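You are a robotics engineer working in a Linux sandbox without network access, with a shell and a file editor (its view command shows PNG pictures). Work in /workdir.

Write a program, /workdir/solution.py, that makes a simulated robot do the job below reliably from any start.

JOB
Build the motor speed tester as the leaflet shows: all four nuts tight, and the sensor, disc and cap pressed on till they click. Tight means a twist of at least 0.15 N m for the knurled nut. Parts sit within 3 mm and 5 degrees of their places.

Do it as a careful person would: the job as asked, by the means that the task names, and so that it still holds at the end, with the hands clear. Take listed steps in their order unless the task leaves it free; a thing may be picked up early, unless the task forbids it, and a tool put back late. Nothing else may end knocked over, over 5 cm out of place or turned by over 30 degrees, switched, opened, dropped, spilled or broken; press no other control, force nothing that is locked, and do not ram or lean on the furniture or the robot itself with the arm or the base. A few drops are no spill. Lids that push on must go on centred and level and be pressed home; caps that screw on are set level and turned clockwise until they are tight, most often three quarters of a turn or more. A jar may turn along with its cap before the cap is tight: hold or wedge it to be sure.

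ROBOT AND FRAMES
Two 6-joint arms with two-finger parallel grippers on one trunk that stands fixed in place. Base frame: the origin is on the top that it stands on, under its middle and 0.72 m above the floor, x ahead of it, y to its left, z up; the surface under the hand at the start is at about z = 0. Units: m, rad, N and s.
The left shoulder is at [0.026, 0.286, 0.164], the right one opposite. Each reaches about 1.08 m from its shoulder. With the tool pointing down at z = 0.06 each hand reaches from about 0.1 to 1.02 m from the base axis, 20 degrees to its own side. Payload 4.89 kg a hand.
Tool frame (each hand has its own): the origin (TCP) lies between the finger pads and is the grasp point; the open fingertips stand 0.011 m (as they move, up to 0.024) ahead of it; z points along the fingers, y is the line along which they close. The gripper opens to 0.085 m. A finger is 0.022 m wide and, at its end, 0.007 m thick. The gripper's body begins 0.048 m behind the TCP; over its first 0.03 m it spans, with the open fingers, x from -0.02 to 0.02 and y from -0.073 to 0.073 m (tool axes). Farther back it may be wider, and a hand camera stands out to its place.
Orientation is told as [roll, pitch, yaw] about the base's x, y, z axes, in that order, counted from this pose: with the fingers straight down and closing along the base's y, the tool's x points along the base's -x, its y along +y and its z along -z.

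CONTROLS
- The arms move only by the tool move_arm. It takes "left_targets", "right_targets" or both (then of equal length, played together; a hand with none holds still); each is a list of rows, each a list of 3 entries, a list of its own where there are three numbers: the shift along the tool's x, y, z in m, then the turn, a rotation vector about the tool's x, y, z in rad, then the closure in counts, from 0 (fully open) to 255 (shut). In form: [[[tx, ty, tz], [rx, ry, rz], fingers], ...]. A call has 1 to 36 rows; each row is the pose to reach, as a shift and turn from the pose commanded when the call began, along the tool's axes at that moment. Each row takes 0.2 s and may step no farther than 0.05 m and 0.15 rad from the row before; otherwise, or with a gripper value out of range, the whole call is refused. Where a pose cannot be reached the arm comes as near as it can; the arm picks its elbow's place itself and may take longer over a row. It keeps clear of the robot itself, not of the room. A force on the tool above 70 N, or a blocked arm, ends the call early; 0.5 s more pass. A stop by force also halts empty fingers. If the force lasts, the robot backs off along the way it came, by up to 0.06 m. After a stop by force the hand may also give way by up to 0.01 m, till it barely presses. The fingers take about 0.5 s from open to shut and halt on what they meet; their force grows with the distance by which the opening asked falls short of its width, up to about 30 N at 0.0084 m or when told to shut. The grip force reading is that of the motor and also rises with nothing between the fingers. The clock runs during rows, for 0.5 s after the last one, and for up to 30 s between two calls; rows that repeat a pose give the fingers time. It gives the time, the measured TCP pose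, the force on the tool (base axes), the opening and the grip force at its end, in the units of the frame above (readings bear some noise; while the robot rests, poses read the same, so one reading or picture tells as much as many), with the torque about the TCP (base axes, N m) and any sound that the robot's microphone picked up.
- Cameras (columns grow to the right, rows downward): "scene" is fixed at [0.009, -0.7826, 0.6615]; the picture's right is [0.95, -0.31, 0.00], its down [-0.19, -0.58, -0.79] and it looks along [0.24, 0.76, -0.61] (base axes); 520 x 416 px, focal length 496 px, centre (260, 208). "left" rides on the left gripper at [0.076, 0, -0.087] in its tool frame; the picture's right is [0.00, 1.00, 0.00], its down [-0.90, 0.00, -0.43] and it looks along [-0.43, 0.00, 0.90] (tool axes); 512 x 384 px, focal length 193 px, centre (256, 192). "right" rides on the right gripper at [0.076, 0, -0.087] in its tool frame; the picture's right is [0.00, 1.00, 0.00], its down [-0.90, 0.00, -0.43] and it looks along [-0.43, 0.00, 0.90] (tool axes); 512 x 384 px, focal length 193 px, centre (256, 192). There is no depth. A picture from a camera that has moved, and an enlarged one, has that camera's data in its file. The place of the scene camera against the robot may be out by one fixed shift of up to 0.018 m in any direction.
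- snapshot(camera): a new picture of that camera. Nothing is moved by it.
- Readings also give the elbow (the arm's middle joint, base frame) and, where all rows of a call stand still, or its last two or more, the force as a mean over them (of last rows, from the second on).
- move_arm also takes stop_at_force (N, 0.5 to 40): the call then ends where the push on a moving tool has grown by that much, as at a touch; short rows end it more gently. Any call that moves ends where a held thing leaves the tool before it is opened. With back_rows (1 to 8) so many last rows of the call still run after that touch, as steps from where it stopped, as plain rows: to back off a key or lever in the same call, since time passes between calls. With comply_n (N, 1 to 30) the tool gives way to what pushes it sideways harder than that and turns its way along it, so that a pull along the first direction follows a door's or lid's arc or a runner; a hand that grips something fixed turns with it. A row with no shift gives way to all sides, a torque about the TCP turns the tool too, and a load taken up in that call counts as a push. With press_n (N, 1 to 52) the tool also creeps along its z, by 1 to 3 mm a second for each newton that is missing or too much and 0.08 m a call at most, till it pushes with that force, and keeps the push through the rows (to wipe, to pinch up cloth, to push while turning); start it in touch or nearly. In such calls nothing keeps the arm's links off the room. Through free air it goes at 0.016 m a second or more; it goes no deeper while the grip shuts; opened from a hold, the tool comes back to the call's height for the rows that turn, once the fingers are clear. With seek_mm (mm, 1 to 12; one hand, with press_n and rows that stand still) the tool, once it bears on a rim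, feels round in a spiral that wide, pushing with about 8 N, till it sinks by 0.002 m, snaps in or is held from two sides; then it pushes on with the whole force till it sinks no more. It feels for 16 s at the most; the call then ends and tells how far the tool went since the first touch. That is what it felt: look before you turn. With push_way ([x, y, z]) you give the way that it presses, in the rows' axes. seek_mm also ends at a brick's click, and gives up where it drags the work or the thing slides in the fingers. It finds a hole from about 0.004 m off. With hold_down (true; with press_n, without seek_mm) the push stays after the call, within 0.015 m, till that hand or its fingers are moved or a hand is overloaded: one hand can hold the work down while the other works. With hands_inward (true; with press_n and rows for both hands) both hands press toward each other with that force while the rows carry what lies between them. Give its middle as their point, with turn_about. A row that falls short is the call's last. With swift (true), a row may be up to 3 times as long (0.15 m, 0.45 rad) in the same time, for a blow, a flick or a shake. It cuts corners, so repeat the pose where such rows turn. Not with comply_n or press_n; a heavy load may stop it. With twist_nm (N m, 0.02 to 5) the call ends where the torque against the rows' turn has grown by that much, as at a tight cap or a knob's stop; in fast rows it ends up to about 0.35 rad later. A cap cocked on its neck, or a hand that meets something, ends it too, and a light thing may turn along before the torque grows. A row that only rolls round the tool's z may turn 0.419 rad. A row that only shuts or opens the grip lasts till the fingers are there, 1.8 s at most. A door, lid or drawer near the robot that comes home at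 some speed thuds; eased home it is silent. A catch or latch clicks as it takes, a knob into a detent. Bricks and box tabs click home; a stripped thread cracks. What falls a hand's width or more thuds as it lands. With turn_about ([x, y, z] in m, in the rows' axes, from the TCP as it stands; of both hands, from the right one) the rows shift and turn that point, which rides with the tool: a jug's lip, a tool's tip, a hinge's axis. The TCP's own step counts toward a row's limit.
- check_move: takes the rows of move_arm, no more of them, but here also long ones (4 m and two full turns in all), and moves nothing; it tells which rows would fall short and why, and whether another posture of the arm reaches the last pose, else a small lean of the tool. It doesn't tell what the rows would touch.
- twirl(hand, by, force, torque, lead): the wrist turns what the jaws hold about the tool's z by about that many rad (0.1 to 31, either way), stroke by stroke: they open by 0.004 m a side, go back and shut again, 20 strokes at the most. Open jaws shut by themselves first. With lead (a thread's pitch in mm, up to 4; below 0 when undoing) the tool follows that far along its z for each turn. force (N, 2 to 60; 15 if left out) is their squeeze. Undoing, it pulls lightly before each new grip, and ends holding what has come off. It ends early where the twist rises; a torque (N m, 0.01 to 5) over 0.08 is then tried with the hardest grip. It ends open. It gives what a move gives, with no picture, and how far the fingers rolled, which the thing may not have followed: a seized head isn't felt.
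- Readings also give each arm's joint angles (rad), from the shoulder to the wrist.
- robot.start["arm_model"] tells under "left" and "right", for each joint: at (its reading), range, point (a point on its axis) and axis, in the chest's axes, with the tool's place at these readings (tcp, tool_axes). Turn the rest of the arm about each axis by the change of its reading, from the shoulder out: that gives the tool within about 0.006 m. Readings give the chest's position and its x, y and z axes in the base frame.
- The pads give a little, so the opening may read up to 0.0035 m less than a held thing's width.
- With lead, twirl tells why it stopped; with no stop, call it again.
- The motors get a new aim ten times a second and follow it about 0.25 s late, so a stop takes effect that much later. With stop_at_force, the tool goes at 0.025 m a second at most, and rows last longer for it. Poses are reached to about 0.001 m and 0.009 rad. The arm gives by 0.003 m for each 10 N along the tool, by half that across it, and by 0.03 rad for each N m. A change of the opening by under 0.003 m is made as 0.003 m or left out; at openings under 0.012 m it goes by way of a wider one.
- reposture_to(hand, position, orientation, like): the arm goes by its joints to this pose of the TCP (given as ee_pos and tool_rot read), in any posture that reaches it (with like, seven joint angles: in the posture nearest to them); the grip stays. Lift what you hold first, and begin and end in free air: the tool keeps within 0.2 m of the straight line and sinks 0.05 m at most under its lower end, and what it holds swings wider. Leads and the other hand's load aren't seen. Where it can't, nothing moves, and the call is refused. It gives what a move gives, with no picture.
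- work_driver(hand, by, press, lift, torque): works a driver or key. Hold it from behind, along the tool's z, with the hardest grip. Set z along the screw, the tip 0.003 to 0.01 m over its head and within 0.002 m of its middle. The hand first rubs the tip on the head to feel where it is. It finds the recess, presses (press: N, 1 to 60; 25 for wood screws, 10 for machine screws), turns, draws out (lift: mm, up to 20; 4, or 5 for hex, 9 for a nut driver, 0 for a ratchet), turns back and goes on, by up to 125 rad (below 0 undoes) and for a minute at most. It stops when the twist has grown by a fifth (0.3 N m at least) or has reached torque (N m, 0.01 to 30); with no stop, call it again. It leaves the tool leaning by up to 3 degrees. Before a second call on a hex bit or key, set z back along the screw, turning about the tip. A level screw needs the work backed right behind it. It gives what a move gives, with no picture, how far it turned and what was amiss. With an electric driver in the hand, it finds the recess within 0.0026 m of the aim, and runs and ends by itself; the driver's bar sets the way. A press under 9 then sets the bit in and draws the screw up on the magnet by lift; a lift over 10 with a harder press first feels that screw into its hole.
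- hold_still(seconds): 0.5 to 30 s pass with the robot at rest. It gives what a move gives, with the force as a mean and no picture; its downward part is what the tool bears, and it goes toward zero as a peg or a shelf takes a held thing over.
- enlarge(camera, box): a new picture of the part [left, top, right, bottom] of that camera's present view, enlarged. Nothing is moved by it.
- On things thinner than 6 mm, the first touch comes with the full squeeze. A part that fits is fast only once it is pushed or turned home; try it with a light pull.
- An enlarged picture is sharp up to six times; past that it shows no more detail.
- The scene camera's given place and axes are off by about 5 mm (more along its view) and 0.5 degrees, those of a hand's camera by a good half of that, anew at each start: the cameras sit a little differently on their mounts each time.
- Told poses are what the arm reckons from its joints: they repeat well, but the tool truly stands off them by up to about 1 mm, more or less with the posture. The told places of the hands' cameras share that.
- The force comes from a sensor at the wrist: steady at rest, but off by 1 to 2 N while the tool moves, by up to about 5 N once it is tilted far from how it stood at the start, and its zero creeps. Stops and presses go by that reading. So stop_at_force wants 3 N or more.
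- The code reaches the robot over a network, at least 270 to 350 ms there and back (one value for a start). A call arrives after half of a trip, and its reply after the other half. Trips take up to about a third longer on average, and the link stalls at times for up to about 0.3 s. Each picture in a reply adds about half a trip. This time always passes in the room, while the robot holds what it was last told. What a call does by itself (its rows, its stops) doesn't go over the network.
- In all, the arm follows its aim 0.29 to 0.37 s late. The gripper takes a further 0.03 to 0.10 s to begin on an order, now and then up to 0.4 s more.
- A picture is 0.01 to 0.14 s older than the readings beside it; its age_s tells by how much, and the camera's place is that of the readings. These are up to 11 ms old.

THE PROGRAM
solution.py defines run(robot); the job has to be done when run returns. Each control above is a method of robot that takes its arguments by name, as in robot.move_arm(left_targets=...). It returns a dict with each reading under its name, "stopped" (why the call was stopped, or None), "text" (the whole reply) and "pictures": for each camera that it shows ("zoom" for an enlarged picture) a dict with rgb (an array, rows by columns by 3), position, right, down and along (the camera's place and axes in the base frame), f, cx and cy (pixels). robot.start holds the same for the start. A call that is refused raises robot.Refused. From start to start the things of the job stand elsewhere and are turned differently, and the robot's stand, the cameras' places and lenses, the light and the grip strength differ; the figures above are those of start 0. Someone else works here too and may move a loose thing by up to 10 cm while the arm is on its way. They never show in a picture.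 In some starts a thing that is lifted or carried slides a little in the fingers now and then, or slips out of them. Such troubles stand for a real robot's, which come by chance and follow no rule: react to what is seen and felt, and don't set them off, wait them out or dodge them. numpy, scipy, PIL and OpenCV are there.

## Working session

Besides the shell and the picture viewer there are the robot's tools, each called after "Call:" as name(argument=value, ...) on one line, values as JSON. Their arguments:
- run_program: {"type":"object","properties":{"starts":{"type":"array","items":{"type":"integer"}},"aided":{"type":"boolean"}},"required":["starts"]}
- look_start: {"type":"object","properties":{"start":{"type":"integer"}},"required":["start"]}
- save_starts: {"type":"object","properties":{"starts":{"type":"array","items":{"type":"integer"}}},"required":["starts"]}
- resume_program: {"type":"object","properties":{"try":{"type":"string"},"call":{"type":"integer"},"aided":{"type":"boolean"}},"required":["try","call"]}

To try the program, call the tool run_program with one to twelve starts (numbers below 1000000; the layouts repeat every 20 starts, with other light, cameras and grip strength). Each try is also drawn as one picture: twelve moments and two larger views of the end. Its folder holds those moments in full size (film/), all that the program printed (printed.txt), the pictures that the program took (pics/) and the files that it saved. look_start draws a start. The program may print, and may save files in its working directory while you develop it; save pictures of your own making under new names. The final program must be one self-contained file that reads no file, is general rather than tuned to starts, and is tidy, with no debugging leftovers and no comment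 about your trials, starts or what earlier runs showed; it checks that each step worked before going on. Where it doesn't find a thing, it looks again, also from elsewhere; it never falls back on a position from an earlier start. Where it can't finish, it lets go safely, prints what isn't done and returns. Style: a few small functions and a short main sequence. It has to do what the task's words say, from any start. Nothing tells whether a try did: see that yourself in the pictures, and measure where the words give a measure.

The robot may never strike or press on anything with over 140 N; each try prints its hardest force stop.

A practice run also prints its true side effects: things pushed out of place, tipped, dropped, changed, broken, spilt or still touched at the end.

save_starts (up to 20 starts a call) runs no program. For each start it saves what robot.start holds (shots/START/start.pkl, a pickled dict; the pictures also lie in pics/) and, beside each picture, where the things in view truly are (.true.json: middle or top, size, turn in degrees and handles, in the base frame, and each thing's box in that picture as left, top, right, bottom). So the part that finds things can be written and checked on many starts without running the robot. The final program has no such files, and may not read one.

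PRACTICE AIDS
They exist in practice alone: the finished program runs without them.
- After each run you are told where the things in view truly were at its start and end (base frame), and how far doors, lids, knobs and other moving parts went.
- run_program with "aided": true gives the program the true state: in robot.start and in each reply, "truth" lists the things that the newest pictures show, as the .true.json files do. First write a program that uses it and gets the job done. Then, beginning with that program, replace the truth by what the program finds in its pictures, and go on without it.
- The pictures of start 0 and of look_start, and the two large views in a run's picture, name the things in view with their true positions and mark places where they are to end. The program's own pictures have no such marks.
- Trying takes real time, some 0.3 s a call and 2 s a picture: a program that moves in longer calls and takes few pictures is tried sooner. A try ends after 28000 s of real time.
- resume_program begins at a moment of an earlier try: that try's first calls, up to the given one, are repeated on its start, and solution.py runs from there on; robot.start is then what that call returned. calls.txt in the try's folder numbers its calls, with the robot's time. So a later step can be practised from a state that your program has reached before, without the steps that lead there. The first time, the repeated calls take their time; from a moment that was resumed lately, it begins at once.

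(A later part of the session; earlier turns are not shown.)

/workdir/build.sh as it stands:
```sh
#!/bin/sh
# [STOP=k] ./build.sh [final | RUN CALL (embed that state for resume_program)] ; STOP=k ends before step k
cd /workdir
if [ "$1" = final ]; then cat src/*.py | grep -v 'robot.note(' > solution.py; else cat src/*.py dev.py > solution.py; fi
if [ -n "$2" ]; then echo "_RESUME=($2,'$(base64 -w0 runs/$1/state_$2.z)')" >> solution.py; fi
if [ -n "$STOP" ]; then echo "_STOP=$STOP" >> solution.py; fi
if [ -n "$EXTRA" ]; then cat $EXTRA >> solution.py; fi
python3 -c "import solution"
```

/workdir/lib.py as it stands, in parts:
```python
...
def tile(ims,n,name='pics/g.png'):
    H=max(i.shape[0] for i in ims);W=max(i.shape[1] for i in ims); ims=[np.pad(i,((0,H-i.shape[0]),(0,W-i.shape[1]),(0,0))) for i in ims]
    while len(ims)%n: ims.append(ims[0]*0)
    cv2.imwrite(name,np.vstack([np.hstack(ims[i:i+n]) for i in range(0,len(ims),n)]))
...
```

```bash
cd /workdir && ./build.sh final && python3 unused.py; awk 'length>110' solution.py | wc -l; wc -l solution.py; grep -n "note(\|open(\|_RESUME\|truth" solution.py; cp solution.py final_042.py; grep "CHANGES\|RECOG\|PUT\|FAILED\|PRESSED\|CONFIRM" runs/041_start290/log.txt | cut -c1-260; diff final_040.py final_042.py
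```

```text
def run
0
1700 solution.py
## CHANGES {None: [[416.0, 506.0], [426.0, 570.0], [484.0, 504.0], [406.0, 408.0], [310.0, 532.0], [482.0, 388.0], [438.0, 236.0], [598.0, 284.0]], (47, 0.014): [], (145, 0.019): [], (0, 0.018): [[260.0, 68.0]]}
## RECOG 427 cap [260.0, 68.0] <CAP_PROPPED [259.0, 65.7, 0.0] yaw88.8 tilt0.0 s0.77> [('CAP_PROPPED', 0.93), ('CAP_PROPPED', 0.93), ('CAP_PROPPED', 0.77)]
## PUT <CAP_DOWN [195.4, 133.7, 0.0] yaw-29.9 tilt0.0 s0.00>
## PUT <cap [195.0, 134.2, 0.0] yaw0.0 tilt0.0 s0.00>
## PRESSED cap -3.9409975576608636 ['snap']
## CONFIRM cap [-0.8, -0.2, 0.5] 0.0
132c132
<     A long thing may rest on something with one end, and then rolls and leans by up to the angles given.
---
>     A thing may rest on something with one end, and then rolls and leans by up to the angles given.
264a265
> CAP_PROPPED = Fallen(CAP_DOWN, 0, 135, 9.5, barrel(12.9, 0.3, 18.7), leans=(0, 0.2))
370c371
<         """Whether the thing's tint fills its silhouette, and ends there."""
---
>         """Whether the thing's tint fills its silhouette and ends there, with no pattern on a smooth thing."""
373c374,376
<         return cv2.mean(tint, inside)[0] - cv2.mean(tint, border)[0] > 0.45
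---
>         pattern = cv2.mean(np.linalg.norm(self.field, axis=2), cv2.erode(inside, np.ones((15, 15))))[0]
>         return (cv2.mean(tint, inside)[0] - cv2.mean(tint, border)[0] > 0.45
>                 and not (thing.shape.upright.smooth and pattern > 0.48))
487,490c490,496
<     def marks(self):
<         """How much shows at or next to each place of the table, from 0 to 1; 1 where it is out of sight."""
<         edges, seen = self.edges(0.0)
<         return cv2.dilate(np.where(seen, np.linalg.norm(edges, axis=2), 1), np.ones((3, 3)))
---
>     def traces(self, tint):
>         """How much of a tint, or else of any edge, shows at each place, from 0 to 1; and where any does."""
>         if tint:
>             layer, seen = self.flatten(tint[1], lambda view, at: tinted(lookup(view.colour, at), tint[0]), 8)
>         else:
>             layer, seen = self.edges(0.0)
>         return np.linalg.norm(layer, axis=2), seen
492,496c498,505
<     def changes(self, marks):
<         """The places where something shows that is not among these earlier marks."""
<         fresh = cv2.GaussianBlur(np.linalg.norm(self.edges(0.0)[0], axis=2) * (1 - marks), (0, 0), 4)
<         fresh *= np.all(abs(self.grid - self.grid.mean((0, 1))) < (0.27, 0.43), axis=2)
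<         return [pose(*self.grid[at]) for at in peaks(fresh, 8, 0.06) if fresh[at] > 0.25]
---
>     def changes(self, marks, tint):
>         """The places with traces that are not among the earlier marks, and the marks that still hold."""
>         traces, seen = self.traces(tint)
>         blur, reach, count, least = (3, (0.33, 0.6), 3, 0.45) if tint else (4, (0.27, 0.43), 8, 0.25)
>         fresh = cv2.GaussianBlur(traces * (1 - marks), (0, 0), blur)
>         fresh *= np.all(abs(self.grid - self.grid.mean((0, 1))) < reach, axis=2)
>         return ([pose(*self.grid[at]) for at in peaks(fresh, count, 0.06) if fresh[at] > least],
>                 np.minimum(marks, cv2.dilate(np.where(seen, traces, 1), np.ones((3, 3)))))
604c613
<         if fit.score > SEEN and fit.pose[2, 3] > -0.005 and coloured:
---
>         if fit.score > SEEN and fit.pose[2, 3] > -0.005 and tilt_of(fit.pose) < 0.4 and coloured:
867c876
<         self.scenery, self.loose, self.tester, self.held = [], [], [], None
---
>         self.scenery, self.loose, self.tester, self.held, self.source = [], [], [], None, None
869c878
<         self.marks, self.changes, self.source = 1.0, [], None
---
>         self.marks, self.changes = dict.fromkeys([None] + [shape.tint for shape in SMALL], 1.0), {}
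1030,1031c1039,1041
<         self.changes = sorted(self.survey.changes(self.marks), key=partial(apart, hand))
<         self.marks = np.minimum(self.marks, self.survey.marks())
---
>         for tint in self.marks:
>             self.changes[tint], self.marks[tint] = self.survey.changes(self.marks[tint], tint)
>         self.changes[None].sort(key=partial(apart, hand))
1108c1118
<         for place in self.changes + places:
---
>         for place in (self.changes[shape.tint] if shape in SMALL else []) + self.changes[None] + places:
1158a1169
>     CAP_PROPPED: ((0, 0, 0.009), [0.026] * 2),
```

Call:
run_program(starts=[280,281,282,283,284,285,286,287,288,289])

```text
start 280: the program ran to its end; ended at 1407 s after 394 calls; force stops 0; side effects: none; picture: runs/042_start280/film.png
truly, at the start (base frame, m): steel base middle [0.167, 0.124, 0.06], turned 106.0 degrees; square post middle [0.356, 0.036, 0.053], turned -89.0 degrees; square post middle [0.4, 0.038, 0.053], turned -89.0 degrees; square post middle [0.357, -0.008, 0.053], turned -89.0 degrees; square post middle [0.401, -0.006, 0.053], turned -89.0 degrees; top plate middle [0.485, 0.184, 0.008], turned -5.0 degrees; test motor middle [0.377, -0.212, 0.059], turned 37.0 degrees; speed sensor middle [0.494, -0.361, 0.01], turned -110.0 degrees; striped disc middle [0.33, -0.347, 0.009], turned -29.0 degrees; knurled nut middle [0.353, 0.202, 0.007], turned 56.0 degrees; knurled nut middle [0.203, -0.023, 0.007], turned -130.0 degrees; knurled nut middle [0.338, 0.149, 0.007], turned 88.0 degrees; relay middle [0.419, -0.462, 0.013], turned -90.0 degrees; fuse middle [0.491, -0.508, 0.016], turned -90.0 degrees; fuse middle [0.455, -0.508, 0.016], turned -90.0 degrees;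 motor driver middle [0.367, -0.462, 0.012], turned -90.0 degrees
truly, at the end (base frame, m): steel base middle [0.165, 0.122, 0.06], turned 106.0 degrees; top plate middle [0.165, 0.122, 0.111], turned 106.0 degrees; speed sensor middle [0.175, 0.085, 0.115], turned -74.0 degrees; striped disc middle [0.165, 0.123, 0.138], turned 106.0 degrees; shaft cap middle [0.165, 0.123, 0.157], turned -135.0 degrees; knurled nut middle [0.167, 0.206, 0.119], turned 36.0 degrees; knurled nut middle [0.119, 0.192, 0.119], turned -172.0 degrees; knurled nut middle [0.163, 0.038, 0.119], turned 133.0 degrees; knurled nut middle [0.211, 0.052, 0.119], turned 54.0 degrees; orange banana plug middle [0.279, 0.305, 0.006], turned -90.0 degrees; orange banana plug middle [0.279, 0.335, 0.006], turned -90.0 degrees; green banana plug middle [0.279, 0.369, 0.006], turned -90.0 degrees; green banana plug middle [0.279, 0.399, 0.006], turned -90.0 degrees; peg board middle [0.379, 0.014, 0.013], turned -88.0 degrees; orange patch lead middle [0.396, 0.32, 0.002]; blue banana plug middle [0.279, 0.433, 0.006], turned -90.0 degrees
While at the nut: the fingers did not close on the nut.
The tester is built.

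start 281: the program ran to its end; ended at 1392 s after 391 calls; force stops 0; side effects: none; picture: runs/042_start281/film.png
truly, at the start (base frame, m): steel base middle [0.265, 0.457, 0.06], turned -16.0 degrees; square post middle [0.383, 0.703, 0.053], turned -121.0 degrees; square post middle [0.42, 0.68, 0.053], turned -121.0 degrees; square post middle [0.36, 0.665, 0.053], turned -121.0 degrees; square post middle [0.397, 0.642, 0.053], turned -121.0 degrees; top plate middle [0.474, 0.412, 0.019], turned 87.0 degrees; test motor middle [0.315, 0.205, 0.059], turned -12.0 degrees; speed sensor middle [0.261, 0.275, 0.01], turned 178.0 degrees; striped disc middle [0.349, 0.309, 0.009], turned -91.0 degrees; shaft cap middle [0.387, 0.209, 0.01], turned -166.0 degrees; knurled nut middle [0.19, 0.669, 0.007], turned -8.0 degrees; knurled nut middle [0.215, 0.766, 0.007], turned 110.0 degrees; knurled nut middle [0.218, 0.602, 0.007], turned 34.0 degrees; knurled nut middle [0.309, 0.564, 0.007], turned -15.0 degrees; fuse middle [0.455, 0.092, 0.016], turned -90.0 degrees; fuse middle [0.491, 0.092, 0.016], turned -90.0 degrees
truly, at the end (base frame, m): steel base middle [0.316, 0.512, 0.06], turned -71.0 degrees; square post middle [0.366, 0.444, 0.059], turned 108.0 degrees; square post middle [0.318, 0.428, 0.059], turned -71.0 degrees; square post middle [0.314, 0.596, 0.059], turned -161.0 degrees; square post middle [0.267, 0.58, 0.059], turned -71.0 degrees; top plate middle [0.316, 0.512, 0.111], turned 109.0 degrees; speed sensor middle [0.329, 0.475, 0.115], turned -71.0 degrees; striped disc middle [0.317, 0.512, 0.138], turned 109.0 degrees; shaft cap middle [0.317, 0.512, 0.157], turned -42.0 degrees; knurled nut middle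 [0.365, 0.444, 0.119], turned -72.0 degrees; knurled nut middle [0.318, 0.428, 0.119], turned 89.0 degrees; knurled nut middle [0.266, 0.58, 0.119], turned -165.0 degrees; knurled nut middle [0.314, 0.596, 0.119], turned -155.0 degrees; peg board middle [0.39, 0.673, 0.013], turned -121.0 degrees; plate rest middle [0.486, 0.443, 0.006], turned -82.0 degrees; speed tester leaflet middle [0.639, 0.564, 0.133], turned -90.0 degrees
The tester is built.

start 282: the program ran to its end; ended at 1272 s after 346 calls; force stops 0; side effects: none; picture: runs/042_start282/film.png
truly, at the start (base frame, m): steel base middle [0.252, -0.086, 0.06], turned 129.0 degrees; square post middle [0.358, 0.12, 0.053], turned -53.0 degrees; square post middle [0.393, 0.146, 0.053], turned -53.0 degrees; square post middle [0.384, 0.085, 0.053], turned -53.0 degrees; square post middle [0.42, 0.111, 0.053], turned -53.0 degrees; top plate middle [0.47, -0.1, 0.02], turned -90.0 degrees; test motor middle [0.438, -0.333, 0.059], turned 170.0 degrees; speed sensor middle [0.31, -0.23, 0.01], turned -101.0 degrees; striped disc middle [0.288, -0.357, 0.009], turned 4.0 degrees; shaft cap middle [0.439, -0.402, 0.01], turned -180.0 degrees; knurled nut middle [0.209, 0.09, 0.007], turned 63.0 degrees; knurled nut middle [0.403, -0.064, 0.007], turned -166.0 degrees; knurled nut middle [0.498, 0.055, 0.007], turned -26.0 degrees; speed tester leaflet middle [0.632, -0.086, 0.133], turned -92.0 degrees; control board leaflet middle [0.626, -0.69, 0.133], turned -90.0 degrees; fuse middle [0.491, -0.508, 0.016], turned -90.0 degrees
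truly, at the end (base frame, m): steel base middle [0.25, -0.088, 0.06], turned 129.0 degrees; square post middle [0.282, -0.166, 0.059], turned -51.0 degrees; square post middle [0.181, -0.041, 0.059], turned -141.0 degrees; square post middle [0.32, -0.134, 0.059], turned -51.0 degrees; square post middle [0.22, -0.009, 0.059], turned -141.0 degrees; top plate middle [0.251, -0.088, 0.111], turned -51.0 degrees; test motor middle [0.251, -0.087, 0.102], turned -51.0 degrees; speed sensor middle [0.226, -0.057, 0.115], turned -50.0 degrees; striped disc middle [0.251, -0.087, 0.138], turned -51.0 degrees; shaft cap middle [0.251, -0.087, 0.157], turned -48.0 degrees; knurled nut middle [0.219, -0.01, 0.119], turned 48.0 degrees; knurled nut middle [0.281, -0.166, 0.119], turned 108.0 degrees; knurled nut middle [0.32, -0.134, 0.119], turned -24.0 degrees; knurled nut middle [0.181, -0.042, 0.119], turned -84.0 degrees; plate rest middle [0.47, -0.1, 0.006], turned -90.0 degrees; peg board middle [0.389, 0.115, 0.013], turned -53.0 degrees
The tester is built.

start 283: the program ran to its end; ended at 1266 s after 345 calls; force stops 0; side effects: none; picture: runs/042_start283/film.png
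truly, at the start (base frame, m): steel base middle [0.219, -0.086, 0.06], turned -77.0 degrees; square post middle [0.373, -0.02, 0.053], turned -72.0 degrees; square post middle [0.414, -0.006, 0.053], turned -72.0 degrees; square post middle [0.386, -0.062, 0.053], turned -72.0 degrees; square post middle [0.428, -0.048, 0.053], turned -72.0 degrees; top plate middle [0.479, -0.198, 0.02], turned -90.0 degrees; test motor middle [0.363, -0.485, 0.059], turned -174.0 degrees; striped disc middle [0.359, -0.352, 0.009], turned 49.0 degrees; shaft cap middle [0.49, -0.426, 0.01], turned 139.0 degrees; knurled nut middle [0.351, -0.191, 0.007], turned -63.0 degrees; knurled nut middle [0.294, -0.234, 0.007], turned -11.0 degrees; knurled nut middle [0.272, 0.093, 0.007], turned -161.0 degrees; knurled nut middle [0.463, 0.098, 0.007], turned 17.0 degrees; peg board middle [0.4, -0.034, 0.013], turned -72.0 degrees; fuse middle [0.455, -0.608, 0.016], turned -90.0 degrees; fuse middle [0.491, -0.608, 0.016], turned -90.0 degrees
truly, at the end (base frame, m): steel base middle [0.217, -0.086, 0.06], turned -77.0 degrees; square post middle [0.211, -0.17, 0.059], turned -77.0 degrees; square post middle [0.174, -0.014, 0.059], turned -166.0 degrees; square post middle [0.259, -0.158, 0.059], turned -76.0 degrees; square post middle [0.223, -0.002, 0.059], turned -167.0 degrees; top plate middle [0.217, -0.086, 0.111], turned -77.0 degrees; test motor middle [0.217, -0.085, 0.102], turned -77.0 degrees; speed sensor middle [0.208, -0.048, 0.115], turned 103.0 degrees; striped disc middle [0.217, -0.085, 0.138], turned -77.0 degrees; shaft cap middle [0.217, -0.085, 0.157], turned -177.0 degrees; knurled nut middle [0.223, -0.003, 0.119], turned -38.0 degrees; knurled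 nut middle [0.26, -0.158, 0.119], turned -77.0 degrees; knurled nut middle [0.211, -0.17, 0.119], turned 104.0 degrees; knurled nut middle [0.174, -0.014, 0.119], turned -26.0 degrees; peg board middle [0.401, -0.034, 0.013], turned -72.0 degrees; orange banana plug middle [0.279, 0.205, 0.006], turned -90.0 degrees
The tester is built.

start 284: the program ran to its end; ended at 1645 s after 519 calls; force stops 0; side effects: none; picture: runs/042_start284/film.png
truly, at the start (base frame, m): steel base middle [0.175, -0.154, 0.06], turned 174.0 degrees; square post middle [0.362, 0.118, 0.053], turned -74.0 degrees; square post middle [0.405, 0.129, 0.053], turned -74.0 degrees; square post middle [0.374, 0.075, 0.053], turned -74.0 degrees; square post middle [0.416, 0.087, 0.053], turned -74.0 degrees; top plate middle [0.415, -0.117, 0.02], turned -88.0 degrees; test motor middle [0.473, -0.379, 0.059], turned -74.0 degrees; speed sensor middle [0.445, -0.281, 0.01], turned -73.0 degrees; striped disc middle [0.236, -0.306, 0.009], turned -180.0 degrees; knurled nut middle [0.223, 0.018, 0.007], turned 27.0 degrees; knurled nut middle [0.277, 0.069, 0.007], turned -136.0 degrees; knurled nut middle [0.23, 0.104, 0.007], turned 176.0 degrees; knurled nut middle [0.307, 0.231, 0.007], turned 111.0 degrees; control board leaflet middle [0.576, -0.69, 0.133], turned -90.0 degrees; fuse middle [0.441, -0.508, 0.016], turned -90.0 degrees; speed tester leaflet middle [0.586, -0.112, 0.133], turned -90.0 degrees
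truly, at the end (base frame, m): steel base middle [0.174, -0.156, 0.06], turned 174.0 degrees; square post middle [0.252, -0.189, 0.059], turned -6.0 degrees; square post middle [0.093, -0.172, 0.059], turned -96.0 degrees; square post middle [0.256, -0.14, 0.059], turned -96.0 degrees; square post middle [0.097, -0.122, 0.059], turned -96.0 degrees; top plate middle [0.175, -0.156, 0.111], turned 174.0 degrees; test motor middle [0.174, -0.156, 0.102], turned 174.0 degrees; speed sensor middle [0.213, -0.161, 0.115], turned -7.0 degrees; striped disc middle [0.174, -0.156, 0.138], turned 173.0 degrees; shaft cap middle [0.174, -0.156, 0.157], turned -121.0 degrees; knurled nut middle [0.098, -0.123, 0.119], turned 47.0 degrees; knurled nut middle [0.251, -0.189, 0.119], turned -174.0 degrees; knurled nut middle [0.257, -0.14, 0.119], turned 63.0 degrees; knurled nut middle [0.092, -0.172, 0.119], turned 52.0 degrees; plate rest middle [0.415, -0.117, 0.006], turned -88.0 degrees; peg board middle [0.389, 0.102, 0.013], turned -74.0 degrees
While at the post: the part slipped out of the fingers.
While at the post: the part slipped out of the fingers.
While at the nut: the part slipped out of the fingers.
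While at the nut: the nut is no longer there.
The tester is built.

start 285: the program ran to its end; ended at 1421 s after 392 calls; force stops 0; side effects: none; picture: runs/042_start285/film.png
truly, at the start (base frame, m): steel base middle [0.331, 0.467, 0.06], turned -96.0 degrees; square post middle [0.373, 0.762, 0.053], turned -108.0 degrees; square post middle [0.415, 0.748, 0.053], turned -108.0 degrees; square post middle [0.36, 0.72, 0.053], turned -108.0 degrees; square post middle [0.402, 0.706, 0.053], turned -108.0 degrees; top plate middle [0.461, 0.528, 0.019], turned 90.0 degrees; test motor middle [0.477, 0.275, 0.059], turned -148.0 degrees; speed sensor middle [0.172, 0.385, 0.01], turned 153.0 degrees; striped disc middle [0.368, 0.253, 0.009], turned 84.0 degrees; shaft cap middle [0.19, 0.316, 0.01], turned -67.0 degrees; knurled nut middle [0.173, 0.584, 0.007], turned -107.0 degrees; knurled nut middle [0.451, 0.648, 0.007], turned -157.0 degrees; knurled nut middle [0.297, 0.632, 0.007], turned 56.0 degrees; knurled nut middle [0.245, 0.601, 0.007], turned 38.0 degrees; relay middle [0.367, 0.084, 0.013], turned -90.0 degrees; fuse middle [0.455, 0.092, 0.016], turned -90.0 degrees
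truly, at the end (base frame, m): steel base middle [0.343, 0.465, 0.06], turned -87.0 degrees; square post middle [0.314, 0.543, 0.059], turned -87.0 degrees; square post middle [0.364, 0.546, 0.059], turned -87.0 degrees; square post middle [0.322, 0.384, 0.059], turned -177.0 degrees; square post middle [0.373, 0.386, 0.059], turned -87.0 degrees; top plate middle [0.343, 0.464, 0.111], turned 93.0 degrees; test motor middle [0.343, 0.464, 0.102], turned 93.0 degrees; speed sensor middle [0.345, 0.425, 0.115], turned 93.0 degrees; striped disc middle [0.343, 0.464, 0.138], turned 93.0 degrees; shaft cap middle [0.343, 0.464, 0.157], turned -34.0 degrees; knurled nut middle [0.314, 0.543, 0.119], turned -129.0 degrees; knurled nut middle [0.372, 0.386, 0.119], turned -148.0 degrees; knurled nut middle [0.364, 0.546, 0.119], turned 19.0 degrees; knurled nut middle [0.322, 0.383, 0.119], turned 11.0 degrees; plate rest middle [0.48, 0.502, 0.006], turned -84.0 degrees; speed tester leaflet middle [0.626, 0.5, 0.133], turned -90.0 degrees
The tester is built.

start 286: the program ran to its end; ended at 1498 s after 445 calls; force stops 0; side effects: none; picture: runs/042_start286/film.png
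truly, at the start (base frame, m): steel base middle [0.296, 0.517, 0.06], turned -84.0 degrees; square post middle [0.38, 0.755, 0.053], turned -97.0 degrees; square post middle [0.423, 0.749, 0.053], turned -97.0 degrees; square post middle [0.374, 0.712, 0.053], turned -97.0 degrees; square post middle [0.418, 0.706, 0.053], turned -97.0 degrees; top plate middle [0.142, 0.728, 0.008], turned 102.0 degrees; test motor middle [0.379, 0.325, 0.059], turned 82.0 degrees; speed sensor middle [0.168, 0.311, 0.01], turned 68.0 degrees; striped disc middle [0.27, 0.312, 0.009], turned -89.0 degrees; shaft cap middle [0.199, 0.415, 0.01], turned 96.0 degrees; knurled nut middle [0.311, 0.847, 0.007], turned -35.0 degrees; knurled nut middle [0.369, 0.837, 0.007], turned -90.0 degrees; knurled nut middle [0.421, 0.642, 0.007], turned -138.0 degrees; knurled nut middle [0.321, 0.708, 0.007], turned 135.0 degrees; control board leaflet middle [0.576, -0.04, 0.133], turned -90.0 degrees; fuse middle [0.441, 0.142, 0.016], turned -90.0 degrees
truly, at the end (base frame, m): steel base middle [0.315, 0.52, 0.06], turned -69.0 degrees; square post middle [0.263, 0.585, 0.059], turned -69.0 degrees; square post middle [0.31, 0.604, 0.059], turned -69.0 degrees; square post middle [0.32, 0.436, 0.059], turned -159.0 degrees; square post middle [0.367, 0.453, 0.059], turned -159.0 degrees; top plate middle [0.316, 0.52, 0.111], turned 111.0 degrees; test motor middle [0.315, 0.519, 0.102], turned 111.0 degrees; speed sensor middle [0.329, 0.483, 0.115], turned -69.0 degrees; striped disc middle [0.315, 0.519, 0.138], turned 111.0 degrees; shaft cap middle [0.315, 0.519, 0.157], turned 27.0 degrees; knurled nut middle [0.263, 0.586, 0.119], turned -74.0 degrees; knurled nut middle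 [0.31, 0.603, 0.119], turned -65.0 degrees; knurled nut middle [0.32, 0.436, 0.119], turned 142.0 degrees; knurled nut middle [0.367, 0.454, 0.119], turned 149.0 degrees; plate rest middle [0.42, 0.55, 0.006], turned -90.0 degrees; speed tester leaflet middle [0.569, 0.582, 0.133], turned -90.0 degrees
While at the top plate: the top plate is no longer there.
The tester is built.

start 287: the program ran to its end; ended at 1267 s after 346 calls; force stops 0; side effects: none; picture: runs/042_start287/film.png
truly, at the start (base frame, m): steel base middle [0.362, -0.123, 0.06], turned -92.0 degrees; square post middle [0.336, 0.129, 0.053], turned -125.0 degrees; square post middle [0.373, 0.104, 0.053], turned -125.0 degrees; square post middle [0.311, 0.093, 0.053], turned -125.0 degrees; square post middle [0.348, 0.068, 0.053], turned -125.0 degrees; top plate middle [0.249, -0.072, 0.008], turned 89.0 degrees; test motor middle [0.594, -0.378, 0.059], turned -80.0 degrees; speed sensor middle [0.475, -0.204, 0.01], turned -121.0 degrees; striped disc middle [0.348, -0.334, 0.009], turned -97.0 degrees; shaft cap middle [0.203, -0.237, 0.01], turned 92.0 degrees; knurled nut middle [0.473, 0.026, 0.007], turned 37.0 degrees; knurled nut middle [0.514, 0.17, 0.007], turned -8.0 degrees; fuse middle [0.491, -0.508, 0.016], turned -90.0 degrees; fuse middle [0.455, -0.508, 0.016], turned -90.0 degrees; fuse block middle [0.473, -0.508, 0.005], turned -90.0 degrees; speed tester leaflet middle [0.619, -0.096, 0.133], turned -89.0 degrees
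truly, at the end (base frame, m): steel base middle [0.36, -0.123, 0.06], turned -92.0 degrees; square post middle [0.338, -0.043, 0.059], turned -92.0 degrees; square post middle [0.388, -0.045, 0.059], turned -92.0 degrees; square post middle [0.332, -0.203, 0.059], turned 178.0 degrees; square post middle [0.382, -0.205, 0.059], turned 178.0 degrees; top plate middle [0.36, -0.123, 0.111], turned 88.0 degrees; test motor middle [0.36, -0.123, 0.102], turned 88.0 degrees; speed sensor middle [0.359, -0.162, 0.115], turned -92.0 degrees; striped disc middle [0.36, -0.123, 0.138], turned 88.0 degrees; shaft cap middle [0.36, -0.123, 0.157], turned 150.0 degrees; knurled nut middle [0.387, -0.044, 0.119], turned 103.0 degrees; knurled nut middle [0.332, -0.202, 0.119], turned 25.0 degrees; knurled nut middle [0.337, -0.042, 0.119], turned 35.0 degrees; knurled nut middle [0.382, -0.204, 0.119], turned 178.0 degrees; speed tester leaflet middle [0.619, -0.096, 0.133], turned -89.0 degrees; plate rest middle [0.47, -0.1, 0.006], turned -90.0 degrees
The tester is built.

start 288: the program ran to its end; ended at 1711 s after 514 calls; force stops 0; side effects: none; picture: runs/042_start288/film.png
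truly, at the start (base frame, m): steel base middle [0.376, -0.126, 0.06], turned -88.0 degrees; square post middle [0.308, 0.11, 0.053], turned -83.0 degrees; square post middle [0.351, 0.115, 0.053], turned -83.0 degrees; square post middle [0.313, 0.066, 0.053], turned -83.0 degrees; square post middle [0.356, 0.071, 0.053], turned -83.0 degrees; top plate middle [0.194, -0.105, 0.008], turned 57.0 degrees; test motor middle [0.402, -0.321, 0.059], turned -174.0 degrees; speed sensor middle [0.487, -0.218, 0.01], turned -172.0 degrees; striped disc middle [0.221, -0.338, 0.009], turned 44.0 degrees; shaft cap middle [0.381, -0.388, 0.01], turned -141.0 degrees; knurled nut middle [0.414, 0.14, 0.007], turned -161.0 degrees; knurled nut middle [0.49, 0.146, 0.007], turned -82.0 degrees; knurled nut middle [0.321, 0.018, 0.007], turned -94.0 degrees; control board leaflet middle [0.626, -0.69, 0.133], turned -90.0 degrees; fuse middle [0.491, -0.508, 0.016], turned -90.0 degrees; speed tester leaflet middle [0.626, -0.086, 0.133], turned -89.0 degrees
truly, at the end (base frame, m): steel base middle [0.374, -0.128, 0.06], turned -89.0 degrees; square post middle [0.35, -0.208, 0.059], turned -89.0 degrees; square post middle [0.348, -0.048, 0.059], turned -180.0 degrees; square post middle [0.4, -0.207, 0.059], turned -179.0 degrees; square post middle [0.398, -0.047, 0.059], turned -180.0 degrees; top plate middle [0.375, -0.128, 0.111], turned 91.0 degrees; test motor middle [0.375, -0.128, 0.102], turned 91.0 degrees; speed sensor middle [0.375, -0.167, 0.115], turned -89.0 degrees; striped disc middle [0.375, -0.128, 0.138], turned 91.0 degrees; shaft cap middle [0.375, -0.128, 0.157], turned -35.0 degrees; knurled nut middle [0.35, -0.208, 0.119], turned 162.0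 degrees; knurled nut middle [0.398, -0.048, 0.119], turned -33.0 degrees; knurled nut middle [0.4, -0.207, 0.119], turned -172.0 degrees; knurled nut middle [0.348, -0.048, 0.119], turned -161.0 degrees; speed tester leaflet middle [0.626, -0.089, 0.133], turned -89.0 degrees; plate rest middle [0.47, -0.1, 0.006], turned -90.0 degrees
While at the top plate: the part slipped out of the fingers.
While at the nut: the part slipped out of the fingers.
While at the nut: the nut is no longer there.
While at the nut: the nut is no longer there.
The tester is built.

start 289: the program ran to its end; ended at 1431 s after 405 calls; force stops 0; side effects: none; picture: runs/042_start289/film.png
truly, at the start (base frame, m): steel base middle [0.351, -0.13, 0.06], turned -74.0 degrees; square post middle [0.396, 0.112, 0.053], turned -58.0 degrees; square post middle [0.434, 0.135, 0.053], turned -58.0 degrees; square post middle [0.42, 0.075, 0.053], turned -58.0 degrees; square post middle [0.457, 0.098, 0.053], turned -58.0 degrees; top plate middle [0.418, 0.248, 0.008], turned 172.0 degrees; test motor middle [0.522, -0.387, 0.059], turned -129.0 degrees; speed sensor middle [0.437, -0.293, 0.01], turned 171.0 degrees; knurled nut middle [0.224, -0.01, 0.007], turned -174.0 degrees; knurled nut middle [0.332, 0.076, 0.007], turned 119.0 degrees; knurled nut middle [0.476, 0.192, 0.007], turned 65.0 degrees; speed tester leaflet middle [0.626, -0.106, 0.133], turned -87.0 degrees; fuse middle [0.491, -0.508, 0.016], turned -90.0 degrees; fuse middle [0.455, -0.508, 0.016], turned -90.0 degrees; fuse block middle [0.473, -0.508, 0.005], turned -90.0 degrees; control board leaflet middle [0.626, -0.69, 0.133], turned -90.0 degrees
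truly, at the end (base frame, m): steel base middle [0.349, -0.13, 0.06], turned -73.0 degrees; square post middle [0.349, -0.214, 0.059], turned -73.0 degrees; square post middle [0.301, -0.062, 0.059], turned -162.0 degrees; square post middle [0.396, -0.199, 0.059], turned -162.0 degrees; square post middle [0.349, -0.047, 0.059], turned -163.0 degrees; top plate middle [0.349, -0.13, 0.111], turned -73.0 degrees; test motor middle [0.349, -0.13, 0.102], turned -73.0 degrees; speed sensor middle [0.337, -0.092, 0.115], turned -73.0 degrees; striped disc middle [0.349, -0.13, 0.138], turned -73.0 degrees; shaft cap middle [0.349, -0.13, 0.157], turned 127.0 degrees; knurled nut middle [0.349, -0.046, 0.119], turned 176.0 degrees; knurled nut middle [0.301, -0.061, 0.119], turned 77.0 degrees; knurled nut middle [0.349, -0.214, 0.119], turned 31.0 degrees; knurled nut middle [0.397, -0.199, 0.119], turned 67.0 degrees; plate rest middle [0.47, -0.1, 0.006], turned -90.0 degrees; speed tester leaflet middle [0.626, -0.106, 0.133], turned -87.0 degrees
While at the nut: the part slipped out of the fingers.
The tester is built.
```

```bash
cd /workdir && cmp solution.py final_042.py && cmp solution.py runs/042_start280/solution.py && echo same; python3 - <<'E'
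import os
from t91 import *
ims=[]
for s in range(280,290):
    r=f'042_start{s}'
    f=sorted(glob.glob(f'runs/{r}/pics/*zoom.png'),key=lambda f:int(os.path.basename(f).split('_')[0]))[-1]
    a=cv2.resize(cv2.imread(f),(340,255),interpolation=cv2.INTER_AREA); cv2.putText(a,str(s),(4,18),0,.6,(0,255,255),2)
    b=cv2.imread(sorted(glob.glob(f'runs/{r}/film/*.png'))[-1]); b=cv2.resize(b,(340,272),interpolation=cv2.INTER_AREA)
    ims.append(np.vstack([a,b]))
tile(ims,5)
E
```

```text
same
```

View /workdir/pics/g.png

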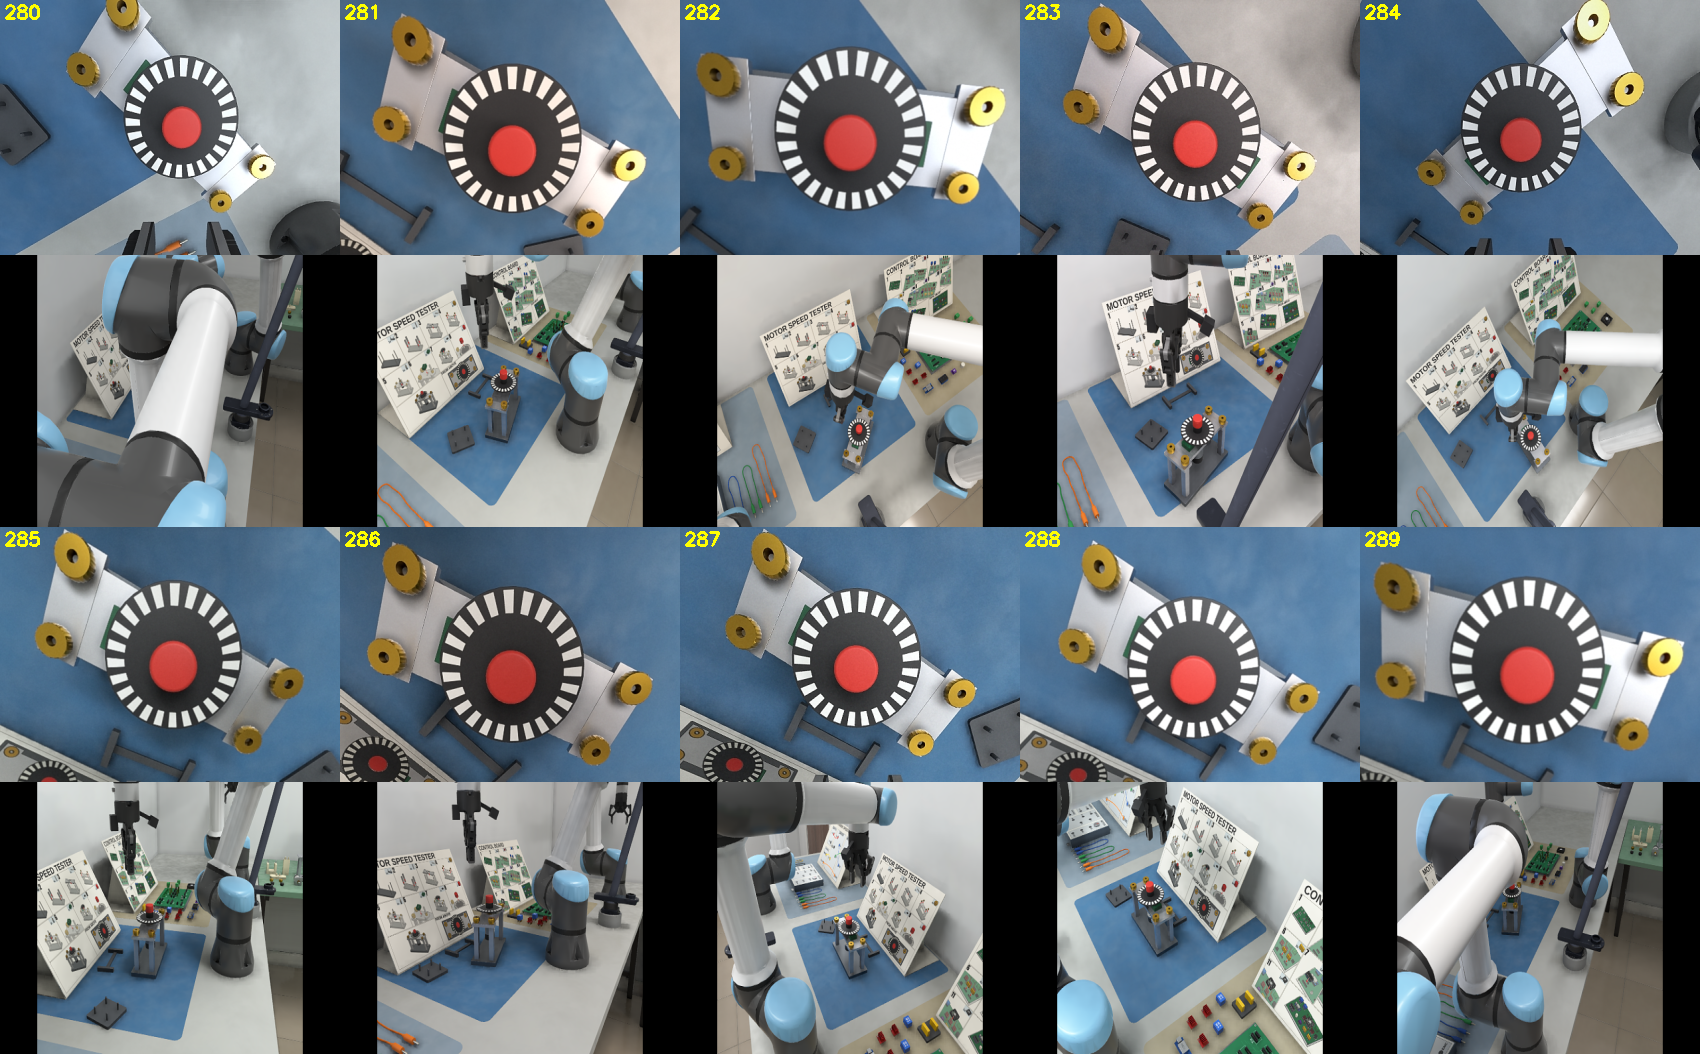

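View /workdir/runs/042_start280/film.png

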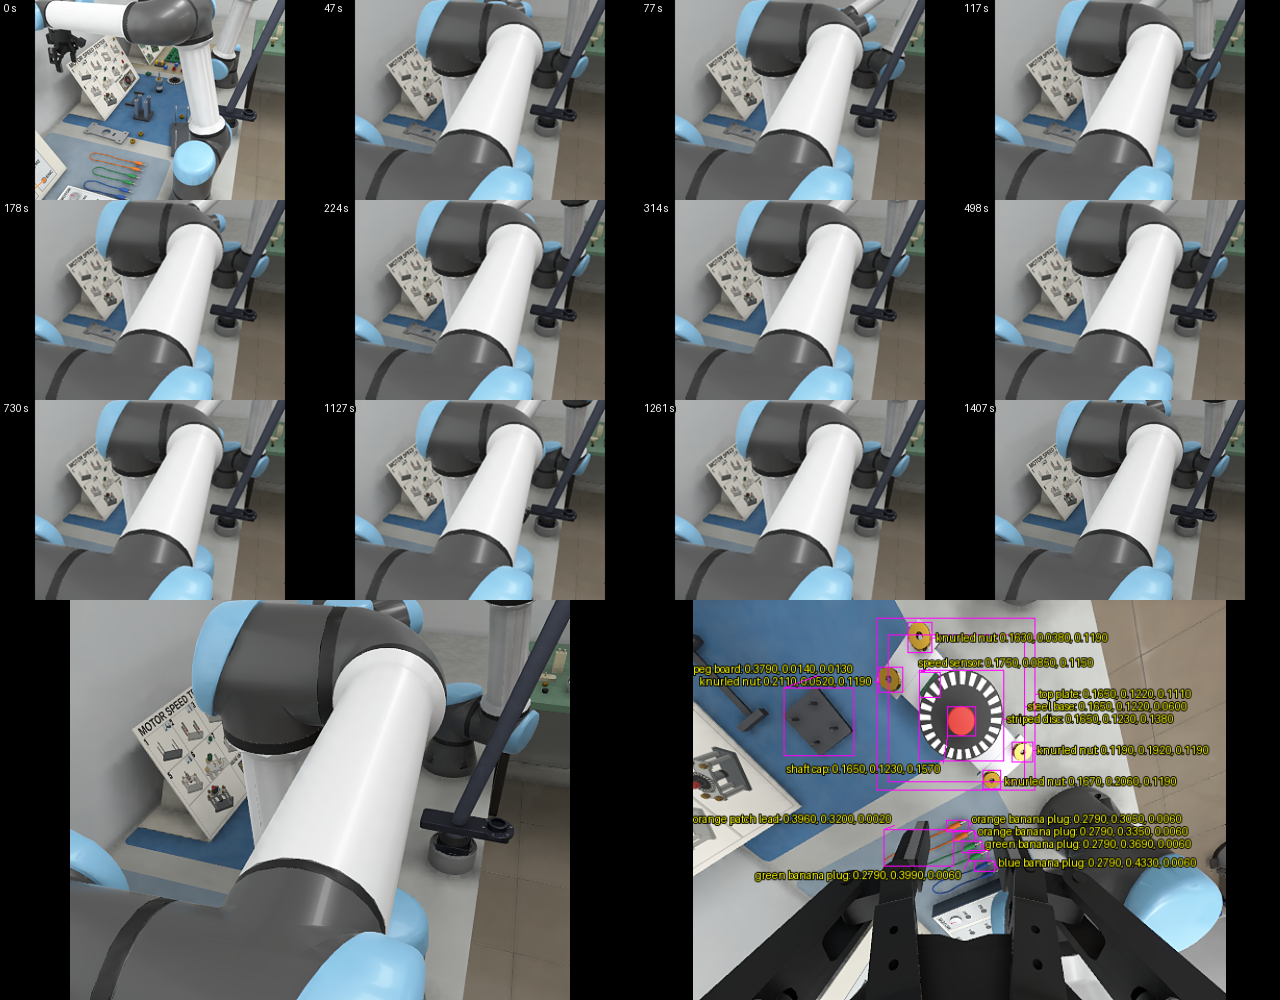

